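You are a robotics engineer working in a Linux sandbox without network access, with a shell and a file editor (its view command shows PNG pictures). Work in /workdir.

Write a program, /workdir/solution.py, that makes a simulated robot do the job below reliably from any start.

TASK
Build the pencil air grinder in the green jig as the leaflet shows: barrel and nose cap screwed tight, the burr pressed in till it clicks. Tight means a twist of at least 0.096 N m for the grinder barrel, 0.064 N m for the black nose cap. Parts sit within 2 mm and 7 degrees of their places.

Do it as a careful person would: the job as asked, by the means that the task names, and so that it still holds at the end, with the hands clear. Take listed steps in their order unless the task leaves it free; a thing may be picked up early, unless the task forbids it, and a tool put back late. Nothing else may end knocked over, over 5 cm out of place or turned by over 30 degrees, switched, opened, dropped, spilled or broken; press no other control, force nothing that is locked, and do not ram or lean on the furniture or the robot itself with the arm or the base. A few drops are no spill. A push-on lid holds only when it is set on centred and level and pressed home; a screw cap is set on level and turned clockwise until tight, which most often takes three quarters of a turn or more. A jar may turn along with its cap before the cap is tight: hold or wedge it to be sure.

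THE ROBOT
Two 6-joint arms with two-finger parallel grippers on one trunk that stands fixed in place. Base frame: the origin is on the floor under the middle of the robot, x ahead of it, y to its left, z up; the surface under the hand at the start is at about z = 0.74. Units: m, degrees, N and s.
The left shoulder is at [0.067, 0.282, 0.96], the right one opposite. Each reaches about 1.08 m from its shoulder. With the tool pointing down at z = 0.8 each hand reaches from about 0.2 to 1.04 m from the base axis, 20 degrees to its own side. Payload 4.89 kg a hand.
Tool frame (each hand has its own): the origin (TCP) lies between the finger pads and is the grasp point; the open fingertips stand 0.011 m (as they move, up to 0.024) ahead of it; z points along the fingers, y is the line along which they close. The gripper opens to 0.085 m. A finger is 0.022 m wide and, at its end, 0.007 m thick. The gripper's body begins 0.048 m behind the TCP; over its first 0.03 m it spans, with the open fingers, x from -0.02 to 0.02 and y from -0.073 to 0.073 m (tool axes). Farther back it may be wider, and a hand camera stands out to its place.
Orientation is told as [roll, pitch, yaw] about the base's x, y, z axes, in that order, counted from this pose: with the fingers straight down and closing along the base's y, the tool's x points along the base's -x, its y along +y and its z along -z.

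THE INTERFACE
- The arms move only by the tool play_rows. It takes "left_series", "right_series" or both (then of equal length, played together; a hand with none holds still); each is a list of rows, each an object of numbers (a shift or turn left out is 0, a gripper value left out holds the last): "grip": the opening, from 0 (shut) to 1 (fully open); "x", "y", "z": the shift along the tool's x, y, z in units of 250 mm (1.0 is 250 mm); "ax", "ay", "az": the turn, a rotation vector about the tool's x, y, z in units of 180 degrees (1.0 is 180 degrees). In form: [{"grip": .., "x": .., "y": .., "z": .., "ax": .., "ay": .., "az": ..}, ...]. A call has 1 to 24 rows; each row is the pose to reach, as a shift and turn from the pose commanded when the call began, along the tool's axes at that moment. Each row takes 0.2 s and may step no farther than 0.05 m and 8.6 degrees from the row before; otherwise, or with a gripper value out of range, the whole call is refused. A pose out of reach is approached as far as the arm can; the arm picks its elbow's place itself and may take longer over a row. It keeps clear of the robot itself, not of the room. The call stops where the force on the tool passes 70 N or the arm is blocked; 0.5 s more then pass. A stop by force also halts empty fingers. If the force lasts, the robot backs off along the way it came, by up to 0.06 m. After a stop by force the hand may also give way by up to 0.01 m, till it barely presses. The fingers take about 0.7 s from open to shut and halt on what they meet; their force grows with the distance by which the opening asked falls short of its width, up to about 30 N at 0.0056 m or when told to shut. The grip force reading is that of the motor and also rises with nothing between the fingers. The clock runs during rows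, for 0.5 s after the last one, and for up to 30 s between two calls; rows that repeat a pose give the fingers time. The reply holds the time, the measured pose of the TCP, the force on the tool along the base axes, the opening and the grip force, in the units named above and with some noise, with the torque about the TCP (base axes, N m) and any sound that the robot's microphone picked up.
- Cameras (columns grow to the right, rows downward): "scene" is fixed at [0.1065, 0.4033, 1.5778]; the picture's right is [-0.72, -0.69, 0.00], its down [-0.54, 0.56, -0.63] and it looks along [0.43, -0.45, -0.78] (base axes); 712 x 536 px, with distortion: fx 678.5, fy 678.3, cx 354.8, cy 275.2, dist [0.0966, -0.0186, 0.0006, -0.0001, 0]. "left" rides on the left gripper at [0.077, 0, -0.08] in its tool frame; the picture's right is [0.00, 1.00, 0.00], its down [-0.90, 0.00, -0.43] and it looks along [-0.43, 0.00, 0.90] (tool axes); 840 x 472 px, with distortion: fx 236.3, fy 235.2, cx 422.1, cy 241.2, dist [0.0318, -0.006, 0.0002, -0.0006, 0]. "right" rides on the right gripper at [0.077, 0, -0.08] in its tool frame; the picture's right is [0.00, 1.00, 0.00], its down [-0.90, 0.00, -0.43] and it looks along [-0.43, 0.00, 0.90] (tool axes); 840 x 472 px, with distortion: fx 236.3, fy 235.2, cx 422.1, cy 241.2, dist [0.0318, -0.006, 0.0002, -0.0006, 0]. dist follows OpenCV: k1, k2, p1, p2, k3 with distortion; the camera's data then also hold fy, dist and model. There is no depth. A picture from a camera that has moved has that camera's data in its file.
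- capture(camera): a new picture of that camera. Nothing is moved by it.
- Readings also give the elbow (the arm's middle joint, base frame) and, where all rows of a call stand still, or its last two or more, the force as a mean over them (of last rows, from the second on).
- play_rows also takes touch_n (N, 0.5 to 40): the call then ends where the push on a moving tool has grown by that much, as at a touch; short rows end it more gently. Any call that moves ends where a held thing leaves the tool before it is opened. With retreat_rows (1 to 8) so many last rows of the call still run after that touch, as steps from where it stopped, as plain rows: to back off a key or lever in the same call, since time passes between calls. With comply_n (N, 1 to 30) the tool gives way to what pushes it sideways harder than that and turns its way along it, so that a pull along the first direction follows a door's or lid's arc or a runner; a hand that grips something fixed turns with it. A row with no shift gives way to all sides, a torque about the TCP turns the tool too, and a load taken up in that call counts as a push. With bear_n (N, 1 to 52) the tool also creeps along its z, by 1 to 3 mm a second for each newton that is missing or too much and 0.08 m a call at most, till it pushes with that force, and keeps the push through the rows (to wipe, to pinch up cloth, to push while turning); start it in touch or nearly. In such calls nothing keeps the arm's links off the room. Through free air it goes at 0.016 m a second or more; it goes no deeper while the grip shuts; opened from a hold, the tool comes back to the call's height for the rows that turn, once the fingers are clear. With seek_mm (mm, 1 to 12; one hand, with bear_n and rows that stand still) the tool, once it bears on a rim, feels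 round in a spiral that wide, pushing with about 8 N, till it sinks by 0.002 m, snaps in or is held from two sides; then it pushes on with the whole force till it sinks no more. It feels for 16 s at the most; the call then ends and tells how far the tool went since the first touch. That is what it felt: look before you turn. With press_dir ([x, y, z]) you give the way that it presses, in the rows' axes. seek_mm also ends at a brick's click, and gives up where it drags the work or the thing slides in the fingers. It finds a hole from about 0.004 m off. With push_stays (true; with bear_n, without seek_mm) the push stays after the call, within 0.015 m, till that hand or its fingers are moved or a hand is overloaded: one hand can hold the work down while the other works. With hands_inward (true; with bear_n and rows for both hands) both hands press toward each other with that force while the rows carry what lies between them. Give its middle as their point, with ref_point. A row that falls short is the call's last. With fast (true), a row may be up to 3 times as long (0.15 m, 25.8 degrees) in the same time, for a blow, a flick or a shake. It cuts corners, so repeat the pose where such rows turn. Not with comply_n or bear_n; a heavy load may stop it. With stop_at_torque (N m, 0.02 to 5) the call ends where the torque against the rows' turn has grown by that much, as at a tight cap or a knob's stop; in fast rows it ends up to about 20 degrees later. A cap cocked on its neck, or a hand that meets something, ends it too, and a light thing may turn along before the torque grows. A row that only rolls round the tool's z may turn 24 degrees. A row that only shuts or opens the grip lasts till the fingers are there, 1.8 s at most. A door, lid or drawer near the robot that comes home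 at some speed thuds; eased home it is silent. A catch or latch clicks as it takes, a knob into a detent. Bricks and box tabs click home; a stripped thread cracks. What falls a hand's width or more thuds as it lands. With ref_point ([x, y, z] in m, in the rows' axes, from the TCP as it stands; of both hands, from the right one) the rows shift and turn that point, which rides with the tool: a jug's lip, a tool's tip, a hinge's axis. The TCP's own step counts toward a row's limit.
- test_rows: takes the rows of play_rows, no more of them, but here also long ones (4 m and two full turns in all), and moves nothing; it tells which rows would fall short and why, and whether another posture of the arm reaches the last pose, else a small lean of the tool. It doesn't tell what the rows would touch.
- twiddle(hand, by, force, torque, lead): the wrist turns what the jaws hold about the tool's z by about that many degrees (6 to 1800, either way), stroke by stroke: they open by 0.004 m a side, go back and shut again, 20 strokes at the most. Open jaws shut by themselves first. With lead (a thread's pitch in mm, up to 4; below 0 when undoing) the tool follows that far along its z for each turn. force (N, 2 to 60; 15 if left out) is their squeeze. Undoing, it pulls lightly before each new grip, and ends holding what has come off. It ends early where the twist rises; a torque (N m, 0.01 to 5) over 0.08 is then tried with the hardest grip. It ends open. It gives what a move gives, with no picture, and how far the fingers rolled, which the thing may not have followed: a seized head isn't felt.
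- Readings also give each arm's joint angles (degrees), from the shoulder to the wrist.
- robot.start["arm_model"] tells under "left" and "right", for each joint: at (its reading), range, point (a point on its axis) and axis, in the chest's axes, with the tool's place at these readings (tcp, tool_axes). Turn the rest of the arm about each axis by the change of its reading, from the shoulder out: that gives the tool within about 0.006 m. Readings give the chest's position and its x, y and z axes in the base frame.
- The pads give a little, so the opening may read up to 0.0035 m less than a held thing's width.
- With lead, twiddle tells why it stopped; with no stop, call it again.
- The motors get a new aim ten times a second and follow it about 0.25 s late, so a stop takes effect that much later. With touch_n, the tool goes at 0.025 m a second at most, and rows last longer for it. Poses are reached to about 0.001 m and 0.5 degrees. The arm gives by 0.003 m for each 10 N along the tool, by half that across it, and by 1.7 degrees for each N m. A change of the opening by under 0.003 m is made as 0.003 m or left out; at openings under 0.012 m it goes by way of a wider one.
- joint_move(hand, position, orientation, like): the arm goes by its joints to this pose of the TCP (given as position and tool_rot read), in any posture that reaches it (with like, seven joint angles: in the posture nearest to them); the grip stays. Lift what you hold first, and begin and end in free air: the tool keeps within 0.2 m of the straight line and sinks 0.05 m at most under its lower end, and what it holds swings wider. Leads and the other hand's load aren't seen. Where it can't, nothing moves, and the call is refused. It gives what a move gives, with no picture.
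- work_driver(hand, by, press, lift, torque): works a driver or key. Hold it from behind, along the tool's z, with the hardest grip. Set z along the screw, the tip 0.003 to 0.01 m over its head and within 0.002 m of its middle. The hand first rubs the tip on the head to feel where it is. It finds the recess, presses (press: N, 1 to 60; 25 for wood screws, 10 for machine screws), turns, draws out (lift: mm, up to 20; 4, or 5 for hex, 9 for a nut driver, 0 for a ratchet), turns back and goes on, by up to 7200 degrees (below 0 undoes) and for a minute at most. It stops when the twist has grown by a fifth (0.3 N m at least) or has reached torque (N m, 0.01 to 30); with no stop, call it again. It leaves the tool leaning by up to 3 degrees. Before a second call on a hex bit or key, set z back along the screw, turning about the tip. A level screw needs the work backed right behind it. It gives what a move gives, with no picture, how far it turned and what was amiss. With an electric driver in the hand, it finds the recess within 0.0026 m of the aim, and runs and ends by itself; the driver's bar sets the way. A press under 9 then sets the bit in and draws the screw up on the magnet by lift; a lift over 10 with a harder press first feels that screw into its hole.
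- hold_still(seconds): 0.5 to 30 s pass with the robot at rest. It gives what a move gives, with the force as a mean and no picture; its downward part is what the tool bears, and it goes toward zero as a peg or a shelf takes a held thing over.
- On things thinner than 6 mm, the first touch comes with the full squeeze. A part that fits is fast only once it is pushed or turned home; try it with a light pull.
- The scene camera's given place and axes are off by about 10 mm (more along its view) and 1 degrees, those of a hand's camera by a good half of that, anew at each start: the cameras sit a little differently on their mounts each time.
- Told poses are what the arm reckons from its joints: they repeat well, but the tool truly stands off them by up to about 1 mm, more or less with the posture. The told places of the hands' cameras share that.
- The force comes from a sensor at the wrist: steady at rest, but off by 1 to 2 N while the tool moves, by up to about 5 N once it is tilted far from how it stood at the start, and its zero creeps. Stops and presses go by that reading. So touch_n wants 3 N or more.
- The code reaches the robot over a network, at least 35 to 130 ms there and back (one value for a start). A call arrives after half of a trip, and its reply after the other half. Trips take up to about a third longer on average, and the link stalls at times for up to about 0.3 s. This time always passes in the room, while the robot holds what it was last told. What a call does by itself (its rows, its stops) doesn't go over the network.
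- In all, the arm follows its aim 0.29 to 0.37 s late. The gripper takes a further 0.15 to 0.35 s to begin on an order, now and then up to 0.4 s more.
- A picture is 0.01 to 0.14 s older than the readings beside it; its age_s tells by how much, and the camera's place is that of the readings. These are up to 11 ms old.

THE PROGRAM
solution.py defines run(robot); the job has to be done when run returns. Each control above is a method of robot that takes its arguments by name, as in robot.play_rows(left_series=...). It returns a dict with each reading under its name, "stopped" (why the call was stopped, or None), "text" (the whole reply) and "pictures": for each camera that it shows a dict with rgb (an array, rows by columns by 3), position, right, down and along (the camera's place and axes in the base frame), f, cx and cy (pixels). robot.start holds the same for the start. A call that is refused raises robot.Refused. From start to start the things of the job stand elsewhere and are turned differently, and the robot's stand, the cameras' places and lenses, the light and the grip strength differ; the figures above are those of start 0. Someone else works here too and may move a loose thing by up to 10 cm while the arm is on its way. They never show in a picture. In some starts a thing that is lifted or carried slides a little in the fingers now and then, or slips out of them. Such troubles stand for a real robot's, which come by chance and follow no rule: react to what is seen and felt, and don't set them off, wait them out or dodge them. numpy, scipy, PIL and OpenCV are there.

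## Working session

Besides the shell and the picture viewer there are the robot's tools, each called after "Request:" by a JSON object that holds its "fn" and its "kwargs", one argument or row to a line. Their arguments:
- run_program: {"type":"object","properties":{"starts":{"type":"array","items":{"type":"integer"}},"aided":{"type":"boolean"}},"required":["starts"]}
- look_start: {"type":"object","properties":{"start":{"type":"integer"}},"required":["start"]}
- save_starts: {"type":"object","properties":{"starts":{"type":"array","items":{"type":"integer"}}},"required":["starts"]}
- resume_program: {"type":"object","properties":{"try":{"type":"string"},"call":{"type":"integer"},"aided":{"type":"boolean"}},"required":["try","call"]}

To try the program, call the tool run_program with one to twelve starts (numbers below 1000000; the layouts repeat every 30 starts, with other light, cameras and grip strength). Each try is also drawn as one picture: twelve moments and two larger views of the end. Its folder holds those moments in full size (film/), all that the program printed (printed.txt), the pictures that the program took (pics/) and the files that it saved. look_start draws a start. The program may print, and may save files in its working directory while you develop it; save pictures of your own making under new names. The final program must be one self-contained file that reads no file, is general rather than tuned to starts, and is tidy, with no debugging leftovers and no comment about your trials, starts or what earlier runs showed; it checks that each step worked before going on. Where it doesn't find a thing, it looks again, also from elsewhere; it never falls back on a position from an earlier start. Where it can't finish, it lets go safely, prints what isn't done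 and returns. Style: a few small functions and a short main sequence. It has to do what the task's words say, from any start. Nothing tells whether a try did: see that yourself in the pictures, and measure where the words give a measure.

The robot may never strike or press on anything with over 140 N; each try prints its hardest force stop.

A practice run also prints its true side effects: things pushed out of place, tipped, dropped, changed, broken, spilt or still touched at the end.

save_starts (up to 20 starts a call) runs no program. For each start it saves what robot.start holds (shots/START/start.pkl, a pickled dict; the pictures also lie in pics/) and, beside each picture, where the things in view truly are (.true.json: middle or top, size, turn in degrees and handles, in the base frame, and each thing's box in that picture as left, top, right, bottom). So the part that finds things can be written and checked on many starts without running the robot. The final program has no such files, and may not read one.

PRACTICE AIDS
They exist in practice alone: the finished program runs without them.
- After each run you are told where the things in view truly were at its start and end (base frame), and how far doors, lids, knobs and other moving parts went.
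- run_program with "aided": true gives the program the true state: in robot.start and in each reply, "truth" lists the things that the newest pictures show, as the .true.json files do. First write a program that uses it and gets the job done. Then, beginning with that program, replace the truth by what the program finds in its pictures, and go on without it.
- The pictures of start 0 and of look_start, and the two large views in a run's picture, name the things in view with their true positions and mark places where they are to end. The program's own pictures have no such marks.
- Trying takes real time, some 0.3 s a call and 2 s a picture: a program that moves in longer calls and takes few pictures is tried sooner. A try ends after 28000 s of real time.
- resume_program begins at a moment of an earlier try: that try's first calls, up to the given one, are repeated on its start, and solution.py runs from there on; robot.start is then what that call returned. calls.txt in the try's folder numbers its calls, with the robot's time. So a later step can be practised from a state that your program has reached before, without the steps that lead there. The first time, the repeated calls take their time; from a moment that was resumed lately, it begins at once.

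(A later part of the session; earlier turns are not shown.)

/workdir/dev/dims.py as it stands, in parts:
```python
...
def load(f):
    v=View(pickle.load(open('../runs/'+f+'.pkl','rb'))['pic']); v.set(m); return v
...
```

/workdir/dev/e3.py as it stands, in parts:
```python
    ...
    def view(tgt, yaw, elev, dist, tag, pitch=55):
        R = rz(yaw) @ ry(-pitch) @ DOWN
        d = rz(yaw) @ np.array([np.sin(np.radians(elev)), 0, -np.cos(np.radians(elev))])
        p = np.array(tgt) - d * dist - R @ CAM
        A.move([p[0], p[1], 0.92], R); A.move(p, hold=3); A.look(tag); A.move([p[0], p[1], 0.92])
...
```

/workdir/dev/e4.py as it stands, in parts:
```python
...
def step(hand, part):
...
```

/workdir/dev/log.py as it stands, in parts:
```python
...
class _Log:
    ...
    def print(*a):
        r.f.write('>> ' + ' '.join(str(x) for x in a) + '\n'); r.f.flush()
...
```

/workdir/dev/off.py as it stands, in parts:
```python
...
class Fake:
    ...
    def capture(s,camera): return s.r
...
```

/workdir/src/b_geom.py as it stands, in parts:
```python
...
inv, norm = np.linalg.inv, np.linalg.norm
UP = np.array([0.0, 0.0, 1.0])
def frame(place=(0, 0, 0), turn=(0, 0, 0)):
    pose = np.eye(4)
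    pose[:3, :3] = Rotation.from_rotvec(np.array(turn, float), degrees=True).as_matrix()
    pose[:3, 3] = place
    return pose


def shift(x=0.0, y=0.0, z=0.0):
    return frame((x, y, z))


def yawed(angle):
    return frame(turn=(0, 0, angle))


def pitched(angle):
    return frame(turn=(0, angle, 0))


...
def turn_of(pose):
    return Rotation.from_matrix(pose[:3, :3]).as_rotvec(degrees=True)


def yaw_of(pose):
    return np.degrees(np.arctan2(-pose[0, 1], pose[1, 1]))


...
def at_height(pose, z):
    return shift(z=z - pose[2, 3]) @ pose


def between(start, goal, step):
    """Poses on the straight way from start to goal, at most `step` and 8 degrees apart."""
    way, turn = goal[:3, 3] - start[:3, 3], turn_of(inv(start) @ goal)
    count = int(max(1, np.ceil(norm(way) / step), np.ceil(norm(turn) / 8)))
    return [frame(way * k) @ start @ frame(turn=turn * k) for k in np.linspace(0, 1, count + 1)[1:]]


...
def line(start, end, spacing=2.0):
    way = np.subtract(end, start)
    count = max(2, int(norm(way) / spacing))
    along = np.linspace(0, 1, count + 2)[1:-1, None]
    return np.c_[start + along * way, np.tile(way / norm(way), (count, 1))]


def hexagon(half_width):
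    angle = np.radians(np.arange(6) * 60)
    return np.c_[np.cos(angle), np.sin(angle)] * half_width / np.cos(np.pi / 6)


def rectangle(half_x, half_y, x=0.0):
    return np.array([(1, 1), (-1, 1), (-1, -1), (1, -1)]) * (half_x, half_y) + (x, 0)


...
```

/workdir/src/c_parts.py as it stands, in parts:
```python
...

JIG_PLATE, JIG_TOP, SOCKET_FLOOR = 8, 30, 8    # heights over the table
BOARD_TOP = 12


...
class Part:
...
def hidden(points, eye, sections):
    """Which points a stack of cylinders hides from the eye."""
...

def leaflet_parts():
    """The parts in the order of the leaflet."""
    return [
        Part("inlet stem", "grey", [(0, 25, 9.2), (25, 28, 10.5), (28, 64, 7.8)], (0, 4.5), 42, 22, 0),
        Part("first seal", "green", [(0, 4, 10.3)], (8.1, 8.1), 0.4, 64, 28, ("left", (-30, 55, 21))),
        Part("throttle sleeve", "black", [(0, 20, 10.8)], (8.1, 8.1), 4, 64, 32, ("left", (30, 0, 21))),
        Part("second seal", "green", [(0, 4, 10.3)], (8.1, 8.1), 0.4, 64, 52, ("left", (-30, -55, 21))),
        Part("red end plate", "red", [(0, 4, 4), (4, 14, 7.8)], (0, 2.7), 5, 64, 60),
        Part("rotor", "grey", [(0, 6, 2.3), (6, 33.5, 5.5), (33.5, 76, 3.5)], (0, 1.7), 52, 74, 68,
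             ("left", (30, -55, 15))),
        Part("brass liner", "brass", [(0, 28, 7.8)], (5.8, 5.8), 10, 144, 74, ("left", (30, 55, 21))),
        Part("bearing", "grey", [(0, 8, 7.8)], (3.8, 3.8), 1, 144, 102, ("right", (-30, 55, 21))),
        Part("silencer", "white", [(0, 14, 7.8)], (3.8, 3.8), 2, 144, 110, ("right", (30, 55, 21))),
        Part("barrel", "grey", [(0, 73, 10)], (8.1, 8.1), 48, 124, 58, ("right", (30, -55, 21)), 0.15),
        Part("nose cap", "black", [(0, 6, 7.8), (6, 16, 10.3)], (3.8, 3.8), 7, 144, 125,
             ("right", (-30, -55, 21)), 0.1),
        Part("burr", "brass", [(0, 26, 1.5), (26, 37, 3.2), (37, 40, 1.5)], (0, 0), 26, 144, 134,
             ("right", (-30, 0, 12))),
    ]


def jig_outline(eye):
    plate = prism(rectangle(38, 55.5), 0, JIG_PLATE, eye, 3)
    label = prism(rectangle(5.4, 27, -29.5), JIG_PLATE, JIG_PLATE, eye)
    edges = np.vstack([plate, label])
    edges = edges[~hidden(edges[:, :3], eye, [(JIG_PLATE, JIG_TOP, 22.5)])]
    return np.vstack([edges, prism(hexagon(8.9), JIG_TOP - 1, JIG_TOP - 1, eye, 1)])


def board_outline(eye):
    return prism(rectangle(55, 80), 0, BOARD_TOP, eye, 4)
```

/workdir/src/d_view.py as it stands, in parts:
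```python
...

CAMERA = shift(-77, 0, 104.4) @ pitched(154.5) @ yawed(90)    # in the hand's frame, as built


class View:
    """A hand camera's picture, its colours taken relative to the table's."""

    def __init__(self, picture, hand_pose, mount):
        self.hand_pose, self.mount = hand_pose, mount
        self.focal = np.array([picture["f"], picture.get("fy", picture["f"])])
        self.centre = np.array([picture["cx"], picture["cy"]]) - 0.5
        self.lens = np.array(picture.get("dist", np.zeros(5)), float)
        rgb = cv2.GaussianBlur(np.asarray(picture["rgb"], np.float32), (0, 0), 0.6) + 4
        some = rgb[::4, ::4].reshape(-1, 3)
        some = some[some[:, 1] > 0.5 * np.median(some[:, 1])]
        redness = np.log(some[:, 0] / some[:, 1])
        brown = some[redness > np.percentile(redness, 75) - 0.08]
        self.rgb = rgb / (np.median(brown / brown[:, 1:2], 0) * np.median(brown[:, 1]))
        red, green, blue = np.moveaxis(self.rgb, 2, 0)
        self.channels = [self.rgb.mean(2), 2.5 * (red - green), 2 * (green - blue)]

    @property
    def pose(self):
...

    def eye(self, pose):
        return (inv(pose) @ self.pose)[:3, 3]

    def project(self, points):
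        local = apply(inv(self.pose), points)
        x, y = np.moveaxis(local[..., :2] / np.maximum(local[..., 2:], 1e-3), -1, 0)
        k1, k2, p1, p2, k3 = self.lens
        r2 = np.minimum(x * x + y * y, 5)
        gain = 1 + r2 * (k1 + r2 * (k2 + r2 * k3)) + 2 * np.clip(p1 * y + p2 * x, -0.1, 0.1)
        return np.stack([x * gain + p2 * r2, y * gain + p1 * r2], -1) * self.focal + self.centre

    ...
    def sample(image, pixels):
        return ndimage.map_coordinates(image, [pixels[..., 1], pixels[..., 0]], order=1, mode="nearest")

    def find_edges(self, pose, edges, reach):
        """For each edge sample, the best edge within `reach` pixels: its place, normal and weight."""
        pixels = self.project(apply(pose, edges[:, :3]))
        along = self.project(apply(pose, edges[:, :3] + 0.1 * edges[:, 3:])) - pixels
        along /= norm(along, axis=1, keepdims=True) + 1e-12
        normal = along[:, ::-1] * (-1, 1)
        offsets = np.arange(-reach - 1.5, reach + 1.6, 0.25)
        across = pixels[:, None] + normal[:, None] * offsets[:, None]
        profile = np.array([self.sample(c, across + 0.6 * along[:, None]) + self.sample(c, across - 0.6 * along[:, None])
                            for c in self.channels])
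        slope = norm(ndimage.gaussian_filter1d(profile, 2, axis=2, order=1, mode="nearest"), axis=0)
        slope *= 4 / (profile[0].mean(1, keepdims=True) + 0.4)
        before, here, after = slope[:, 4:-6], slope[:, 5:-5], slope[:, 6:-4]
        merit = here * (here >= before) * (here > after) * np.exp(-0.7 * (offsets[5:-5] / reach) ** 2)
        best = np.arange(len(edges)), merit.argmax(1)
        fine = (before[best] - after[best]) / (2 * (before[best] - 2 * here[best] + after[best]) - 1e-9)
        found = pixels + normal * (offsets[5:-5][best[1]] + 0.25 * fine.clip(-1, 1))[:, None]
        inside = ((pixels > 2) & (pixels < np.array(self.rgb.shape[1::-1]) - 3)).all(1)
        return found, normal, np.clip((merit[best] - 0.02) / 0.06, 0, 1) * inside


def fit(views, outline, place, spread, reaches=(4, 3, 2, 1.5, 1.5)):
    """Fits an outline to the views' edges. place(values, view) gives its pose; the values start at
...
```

View /workdir/pics/a.png

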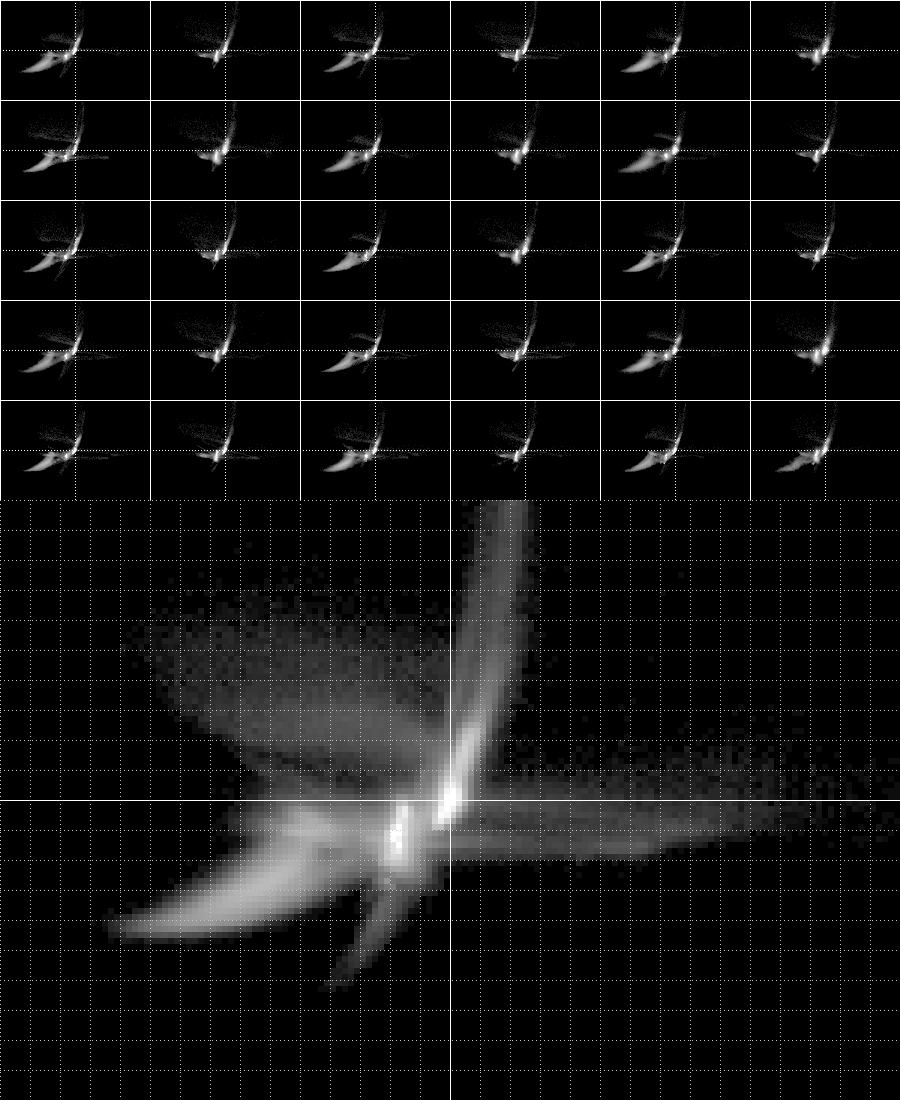

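```bash
cd /workdir && python - <<'E'
import re
p='src/c_parts.py'; s=open(p).read()
s=s[:s.index('def leaflet_parts')]+'''def leaflet_parts():
    """The parts in the order of the leaflet."""
    return [
        Part("inlet stem", "grey", [(0, 25.5, 9.2), (25.5, 29, 10.5), (29, 64, 7.8)], (0, 4.5), 42, 14, 0),
        Part("first seal", "green", [(0, 4, 10.3)], (8.1, 8.1), 0.6, 64, 29, ("left", (-30, 55, 21))),
        Part("throttle sleeve", "black", [(0, 20, 10.8)], (8.1, 8.1), 4, 64, 33, ("left", (30, 0, 21))),
        Part("second seal", "green", [(0, 4, 10.3)], (8.1, 8.1), 0.6, 64, 53, ("left", (-30, -55, 21))),
        Part("red end plate", "red", [(0, 5, 4), (5, 14, 7.8)], (0, 2.7), 6, 64, 59),
        Part("rotor", "grey", [(0, 6, 2.3), (6, 33.5, 5.5), (33.5, 76, 3.5)], (0, 1.7), 48, 73, 67,
             ("left", (30, -55, 15))),
        Part("brass liner", "brass", [(0, 28, 7.8)], (5.8, 5.8), 8, 143, 73, ("left", (30, 55, 21))),
        Part("bearing", "grey", [(0, 8, 7.8)], (3.8, 3.8), 1.2, 143, 101, ("right", (-30, 55, 21))),
        Part("silencer", "white", [(0, 14, 7.8)], (3.8, 3.8), 2, 143, 109, ("right", (30, 55, 21))),
        Part("barrel", "grey", [(0, 73, 10)], (8.1, 8.1), 48, 123, 57.5, ("right", (30, -55, 21)), 0.15),
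        Part("nose cap", "black", [(0, 6, 7.8), (6, 16, 10.3)], (3.8, 3.8), 7.5, 143, 125,
             ("right", (-30, -55, 21)), 0.1),
        Part("burr", "brass", [(0, 26, 1.5), (26, 37, 3.2), (37, 40, 1.5)], (0, 0), 25, 143, 133,
             ("right", (-30, 0, 12))),
    ]


def jig_outline(eye):
    edges = np.vstack([polygon(rectangle(*JIG_SIZE), JIG_PLATE, 4),
                       polygon(rectangle(5.25, 26.15) - (28.7, 0), JIG_PLATE + 0.3, 1)])
    edges = edges[~hidden(edges[:, :3], eye, [(JIG_PLATE, JIG_TOP, JIG_BOSS)])]
    return np.vstack([edges, polygon(hexagon(9), JIG_TOP - 1, 2)])


def board_outline(eye):
    return polygon(rectangle(*BOARD_SIZE), BOARD_TOP, 4)
'''
s=s.replace('''JIG_PLATE, JIG_TOP, SOCKET_FLOOR = 8, 30, 8    # heights over the table
BOARD_TOP = 12
''','''JIG_PLATE, SOCKET_FLOOR, JIG_TOP, BOARD_TOP = 8, 16, 30, 12    # heights over the table
JIG_SIZE, JIG_BOSS, BOARD_SIZE = (37.3, 54.5), 21, (55, 80)    # half widths
''')
open(p,'w').write(s)
p='src/b_geom.py'; s=open(p).read()
s=s[:s.index('def rectangle')]+'''def rectangle(half_x, half_y):
    return np.array([(1, 1), (-1, 1), (-1, -1), (1, -1)]) * (half_x, half_y)


def polygon(corners, z, spacing):
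    return np.vstack([line((*a, z), (*b, z), spacing) for a, b in zip(corners, np.roll(corners, -1, 0))])
'''
open(p,'w').write(s)
p='src/d_view.py'; s=open(p).read()
s=s.replace('''# in the hand's frame, as built
''','''# in the hand's frame, as built
COLOURS = {    # ranges of log(red / green) and log(green / blue)
    "grey": ((-0.33, -0.09), (-0.5, 0.08)),
    "teal": ((-1, -0.33), (-0.18, 0.1)),
    "wood": ((-0.05, 0.25), (0.11, 0.6)),
    "brass": ((-0.1, 0.5), (0.38, 3)),
    "green": ((-3, -0.2), (0.12, 3)),
    "red": ((0.3, 3), (-1, 0.25)),
}
''')
s=s.replace('''2 * (green - blue)]
''','''2 * (green - blue)]
        self.hues = np.log(red / green), np.log(green / blue)
''')
s=s.replace('''    def eye(self''','''    def mask(self, colour):
        return np.all([(low < hue) & (hue < high) for hue, (low, high) in zip(self.hues, COLOURS[colour])], 0)

    def eye(self''')
s=s.replace(', order=1, mode="nearest")\n\n    def find',', order=1, output=float)\n\n    def find')
s=s.replace("((pixels > 2) & (pixels < np.array(self.rgb.shape[1::-1]) - 3)).all(1)","((pixels > reach + 3) & (pixels < np.array(self.rgb.shape[1::-1]) - reach - 4)).all(1)")
open(p,'w').write(s)
E
cat > src/e_hand.py <<'E'

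# ---------------------------------------------------------------- the hands

TOOL = shift(z=24) @ pitched(180)    # the robot's tool frame in the hand's frame


class Trouble(Exception):
    """Something that keeps the job from being finished."""


class Hand:
    def __init__(self, robot, name):
        self.robot, self.name, self.side = robot, name, 1 if name == "left" else -1
        self.origin, self.mount = np.array([620.0, 0, 740]), CAMERA    # both are measured at the jig
        self.read(robot.start)
        self.lose_aim()

    def read(self, reply):
        self.reply = reply
        turn = Rotation.from_euler("xyz", reply[self.name + "_tool_rot"], degrees=True).as_rotvec(degrees=True)
        place = 1000 * np.array(reply[self.name + "_position"]) - self.origin
        self.pose = frame(place, turn) @ shift(z=-TOOL[2, 3])
        self.width = 1000 * reply[self.name + "_grip_width"]
        self.joints = reply[self.name + "_joint angles"]

    def move_origin(self, way):
        self.origin = self.origin + way
        self.pose, self.aim = inv(frame(way)) @ self.pose, inv(frame(way)) @ self.aim

    def lose_aim(self):
        """Rows count from the commanded pose. Where that is not known, the readings must tell it."""
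        self.aim, self.readings = self.pose, 1

    def rows(self, poses, opening=None):
        grip = {} if opening is None else {"grip": float(np.clip(opening / 85, 0, 1))}
        steps = [inv(self.aim @ TOOL) @ pose @ TOOL for pose in poses]
        values = [np.r_[step[:3, 3] / 250, turn_of(step) / 180].tolist() for step in steps]
        return {self.name + "_series": [dict(zip(("x", "y", "z", "ax", "ay", "az"), row), **grip) for row in values]}

    def play(self, poses, opening=None, **options):
        """Goes through the poses; False if the robot stopped on the way."""
        for first in range(0, len(poses), 24):
            chunk = poses[first:first + 24]
            self.read(self.robot.play_rows(**self.rows(chunk, opening), **options))
            self.aim = chunk[-1]
            if self.reply["stopped"]:
                return False
        return True

    def move(self, *goals, step=40, opening=None):
        poses = [self.aim]
        for goal in goals:
            poses += between(poses[-1], goal, step)
        if not self.play(poses[1:] + poses[-1:], opening):
            self.lose_aim()
            return False
        self.readings = min(self.readings + 1, 10)
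        error = inv(self.aim) @ self.pose
        self.aim = self.aim @ frame(error[:3, 3] / self.readings, turn_of(error) / self.readings)
        return True

    def lower(self, z, step=1.0, force=4):
        """Goes straight down to a height; False if it touched something before."""
        if self.play(between(self.aim, at_height(self.aim, z), step), touch_n=force):
            return True
        self.aim = at_height(self.aim, self.pose[2, 3])
        return False

    def grip(self, opening):
        self.play([self.aim], opening)

    def look(self):
        picture = self.robot.capture(camera=self.name)["pictures"][self.name]
        axes = Rotation.from_matrix(np.array([picture[key] for key in ("right", "down", "along")]).T)
        pose = frame(turn=axes.as_rotvec(degrees=True)) @ inv(CAMERA)
        pose[:3, 3] = self.pose[:3, 3]
        return View(picture, pose, self.mount)

E
cat > src/f_bench.py <<'E'

# ---------------------------------------------------------------- the bench

CELL = 2
GRID = np.stack(np.meshgrid(np.arange(-450, 450, CELL), np.arange(-600, 600, CELL), 0, indexing="ij"), -1)[:, :, 0]


def ground_plan(view, colour, z=0):
    return view.sample(view.mask(colour), view.project(GRID + z * UP))


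def find_plate(plan, size, bonus=0):
    """The pose and the merit of the rectangle that best fits a patch of the plan."""
    x, y = np.mgrid[-60:61, -60:61] * CELL
    best = -1, None
    for yaw in range(-88, 89, 4):
        cos, sin = yawed(yaw)[:2, 0]
        outside = np.maximum(abs(cos * x + sin * y) - size[0], abs(cos * y - sin * x) - size[1])
        face, rim = outside < 0, (outside > 2) & (outside < 14)
        merit = cv2.filter2D(plan, -1, face / face.sum() - rim / rim.sum()) + bonus
        if merit.max() > best[0]:
            best = merit.max(), frame(GRID.reshape(-1, 3)[merit.argmax()]) @ yawed(yaw)
    return best


def spot_jig(view):
    paper = ndimage.uniform_filter(ground_plan(view, "grey"), 160 // CELL)
    return find_plate(ground_plan(view, "teal", JIG_PLATE), JIG_SIZE, -paper)


def calibrate(hand, jig):
    """Measures the camera's mount and moves the hand's origin to the foot of the jig."""
    views = []
    for yaw, x, z in [(0, 77, 150), (80, 77, 105), (80, 0, 87), (0, 0, 87), (-80, 0, 87), (-80, 77, 105)]:
        hand.move(yawed(yaw) @ shift(x, 0, z), opening=85)
        views.append(hand.look())

    def place(values, view):
        view.mount = CAMERA @ frame(values[:3], values[3:6])
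        return shift(*values[6:8]) @ jig @ yawed(values[8])

    values, quality = fit(views, jig_outline, place, [6] * 3 + [0.7] * 3 + [8, 8, 4], (14, 12, 9, 6, 4, 3, 2, 1.5, 1.5))
    print('calib', hand.name, values, quality)
    hand.move_origin((*values[6:8], 0))
    hand.move(shift(z=110), opening=20)
    hand.move(shift(z=JIG_TOP + 10))
    if hand.lower(JIG_TOP - 10, 0.6, 3):
        raise Trouble("the jig is not where it was seen")
    rise = hand.pose[2, 3] - JIG_TOP
    print('rise', rise)
    hand.move_origin((0, 0, rise))
    hand.mount = shift(z=rise) @ CAMERA @ frame(values[:3], values[3:6])
    hand.move(shift(z=200))
    return jig @ yawed(values[8])

E
cat > dev/e6.py <<'E'
def keep(tag, hand):
    v = hand.look(); KEEP.append((tag, hand.name, LOG.n, v.hand_pose, v.mount, hand.origin.copy())); return v
KEEP = []
def run(robot):
    L, R = Hand(robot, 'left'), Hand(robot, 'right')
    for h in (L, R): h.move(at_height(h.aim, 300), shift(-170, 400 * h.side, 300), opening=85)
    for x in (0, 150, -100):
        R.move(shift(x + 77, 0, 300)); m, jig = spot_jig(keep('far', R)); print('jig', m, jig[:2, 3], yaw_of(jig))
        if m > .6: break
    for h in (L, R): h.move_origin(jig[:3, 3])
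    jig = yawed(yaw_of(jig))
    for h in (R, L):
        h.move(shift(40, 0, 300), opening=85); keep('high', h)
        jig = calibrate(h, jig)
        h.move(shift(40, 0, 300), opening=85); keep('high2', h)
        for x in (20, -150):
            h.move(shift(x + 77, 170 * h.side, 200)); keep('station', h)
        for t in LOG.log[0][2]['truth']:
            c = np.array(t['centre']) * 1000 - h.origin
            if t['name'] in ('inlet stem', 'red end plate') and c[1] * h.side > 0:
                yaw = 0 if c[0] < 40 else -90 * h.side
                p = frame((c[0], c[1], 110)) @ yawed(yaw)
                h.move(at_height(h.aim, 200), at_height(p @ shift(77), 200), p @ shift(77), opening=35); keep('top ' + t['name'], h)
                h.move(p); keep('side ' + t['name'], h); h.move(at_height(h.aim, 200))
        h.move(at_height(h.aim, 300), shift(-170, 400 * h.side, 300), opening=85)
    _pk.dump(KEEP, open('keep.pkl', 'wb'))
    for p in ([shift(0, 0, 200), shift(0, 0, 100)], [shift(0, 0, 200), shift(600, 0, 100)], [shift(0, 0, 200) @ yawed(90), shift(0, 0, 200) @ yawed(178)], [shift(0, 0, 200) @ yawed(-90), shift(0, 0, 200) @ yawed(-178)]):
        r = robot.test_rows(**R.rows(p)); print({k: v for k, v in r.items() if k != 'truth'})
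    for k in range(3):
        r = robot.joint_move(hand='right', position=[.5 + .013 * k, -.3, 1.0], orientation=[0, 0, 0], like=R.joints); R.read(r)
        R.aim = frame(np.array([500 + 13 * k, -300, 976]) - R.origin)
        for d in ([7, 0, 0], [0, 9, 0], [0, 0, 11], [-17, -5, 3]):
            R.play([frame(d) @ R.aim] * 2); print('err', (inv(R.aim) @ R.pose)[:3, 3], turn_of(inv(R.aim) @ R.pose))
E
cat src/[a-f]_*.py dev/e6.py dev/log.py > solution.py
cat > dev/t1.py <<'E'
from off import *
import time
for s in range(30):
    st=pickle.load(open(f'/workdir/shots/{s}/start.pkl','rb')); f=Fake(st); f.r=st; o=[]
    for n in('left','right'):
        t=time.time(); m,j=spot_jig(Hand(f,n).look()); o+=[round(m,2),j[:2,3],round(yaw_of(j))]
    print(s,*o,round(time.time()-t,1))
E
cd dev && python t1.py
```

```text
0 0.75 [-26.  16.] 0 0.74 [-20.  10.] 0 0.6
1 0.82 [-20.  24.] 0 0.74 [-10.  18.] 0 0.6
2 0.73 [ 26. -68.] 0 0.74 [ 28. -76.] 0 0.6
3 0.82 [-22. -20.] 0 0.76 [-22. -28.] 0 0.6
4 0.64 [16. 34.] 0 0.71 [28. 22.] 0 0.6
5 0.73 [78. 24.] 0 0.73 [78. 26.] 0 0.6
6 0.84 [-68.  28.] 0 0.71 [-64.  22.] 0 0.6
7 0.51 [124.  32.] 0 0.72 [122.  22.] 0 0.6
8 0.78 [-20. -14.] 0 0.76 [-28. -14.] 0 0.6
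9 0.78 [ 86. -26.] 0 0.79 [ 68. -30.] 0 0.6
10 0.58 [-24. -30.] 0 0.7 [-28. -34.] 0 0.6
11 0.73 [132.  12.] 0 0.78 [128.  34.] 0 0.6
12 0.77 [-24.  -8.] 0 0.76 [-26. -28.] 0 0.6
13 0.81 [-20.  26.] 0 0.75 [-24.  20.] 0 0.6
14 0.72 [ 84. -34.] 0 0.42 [ 64. -30.] 0 0.6
15 0.74 [112.  40.] 0 0.71 [126.  18.] 0 0.6
16 0.79 [-22. -26.] 0 0.63 [-22. -20.] 0 0.6
17 0.55 [-74.  48.] 0 0.74 [-64.  20.] 0 0.6
18 0.72 [24. 22.] 0 0.79 [20. 34.] 0 0.6
19 0.83 [-78. -86.] 0 0.77 [-80. -78.] 0 0.6
20 0.79 [36. 34.] 0 0.8 [32. 32.] 0 0.6
21 0.82 [-30.  22.] 0 0.72 [-22.  14.] 0 0.6
22 0.78 [-28.  30.] 0 0.78 [-20.  32.] 0 0.7
23 0.75 [28. 32.] 0 0.77 [30. 16.] 0 0.6
24 0.77 [-30. -18.] 0 0.74 [-16. -20.] 0 0.6
25 0.84 [-22. -22.] 0 0.76 [-22. -26.] 0 0.6
26 0.77 [-22. -72.] 0 0.73 [-26. -84.] 0 0.6
27 0.78 [128. -24.] 0 0.7 [128. -30.] 0 0.6
28 0.82 [-28. -26.] 0 0.73 [-22. -22.] 0 0.6
29 0.68 [ 36. -76.] 0 0.61 [ 30. -82.] 0 0.6
```

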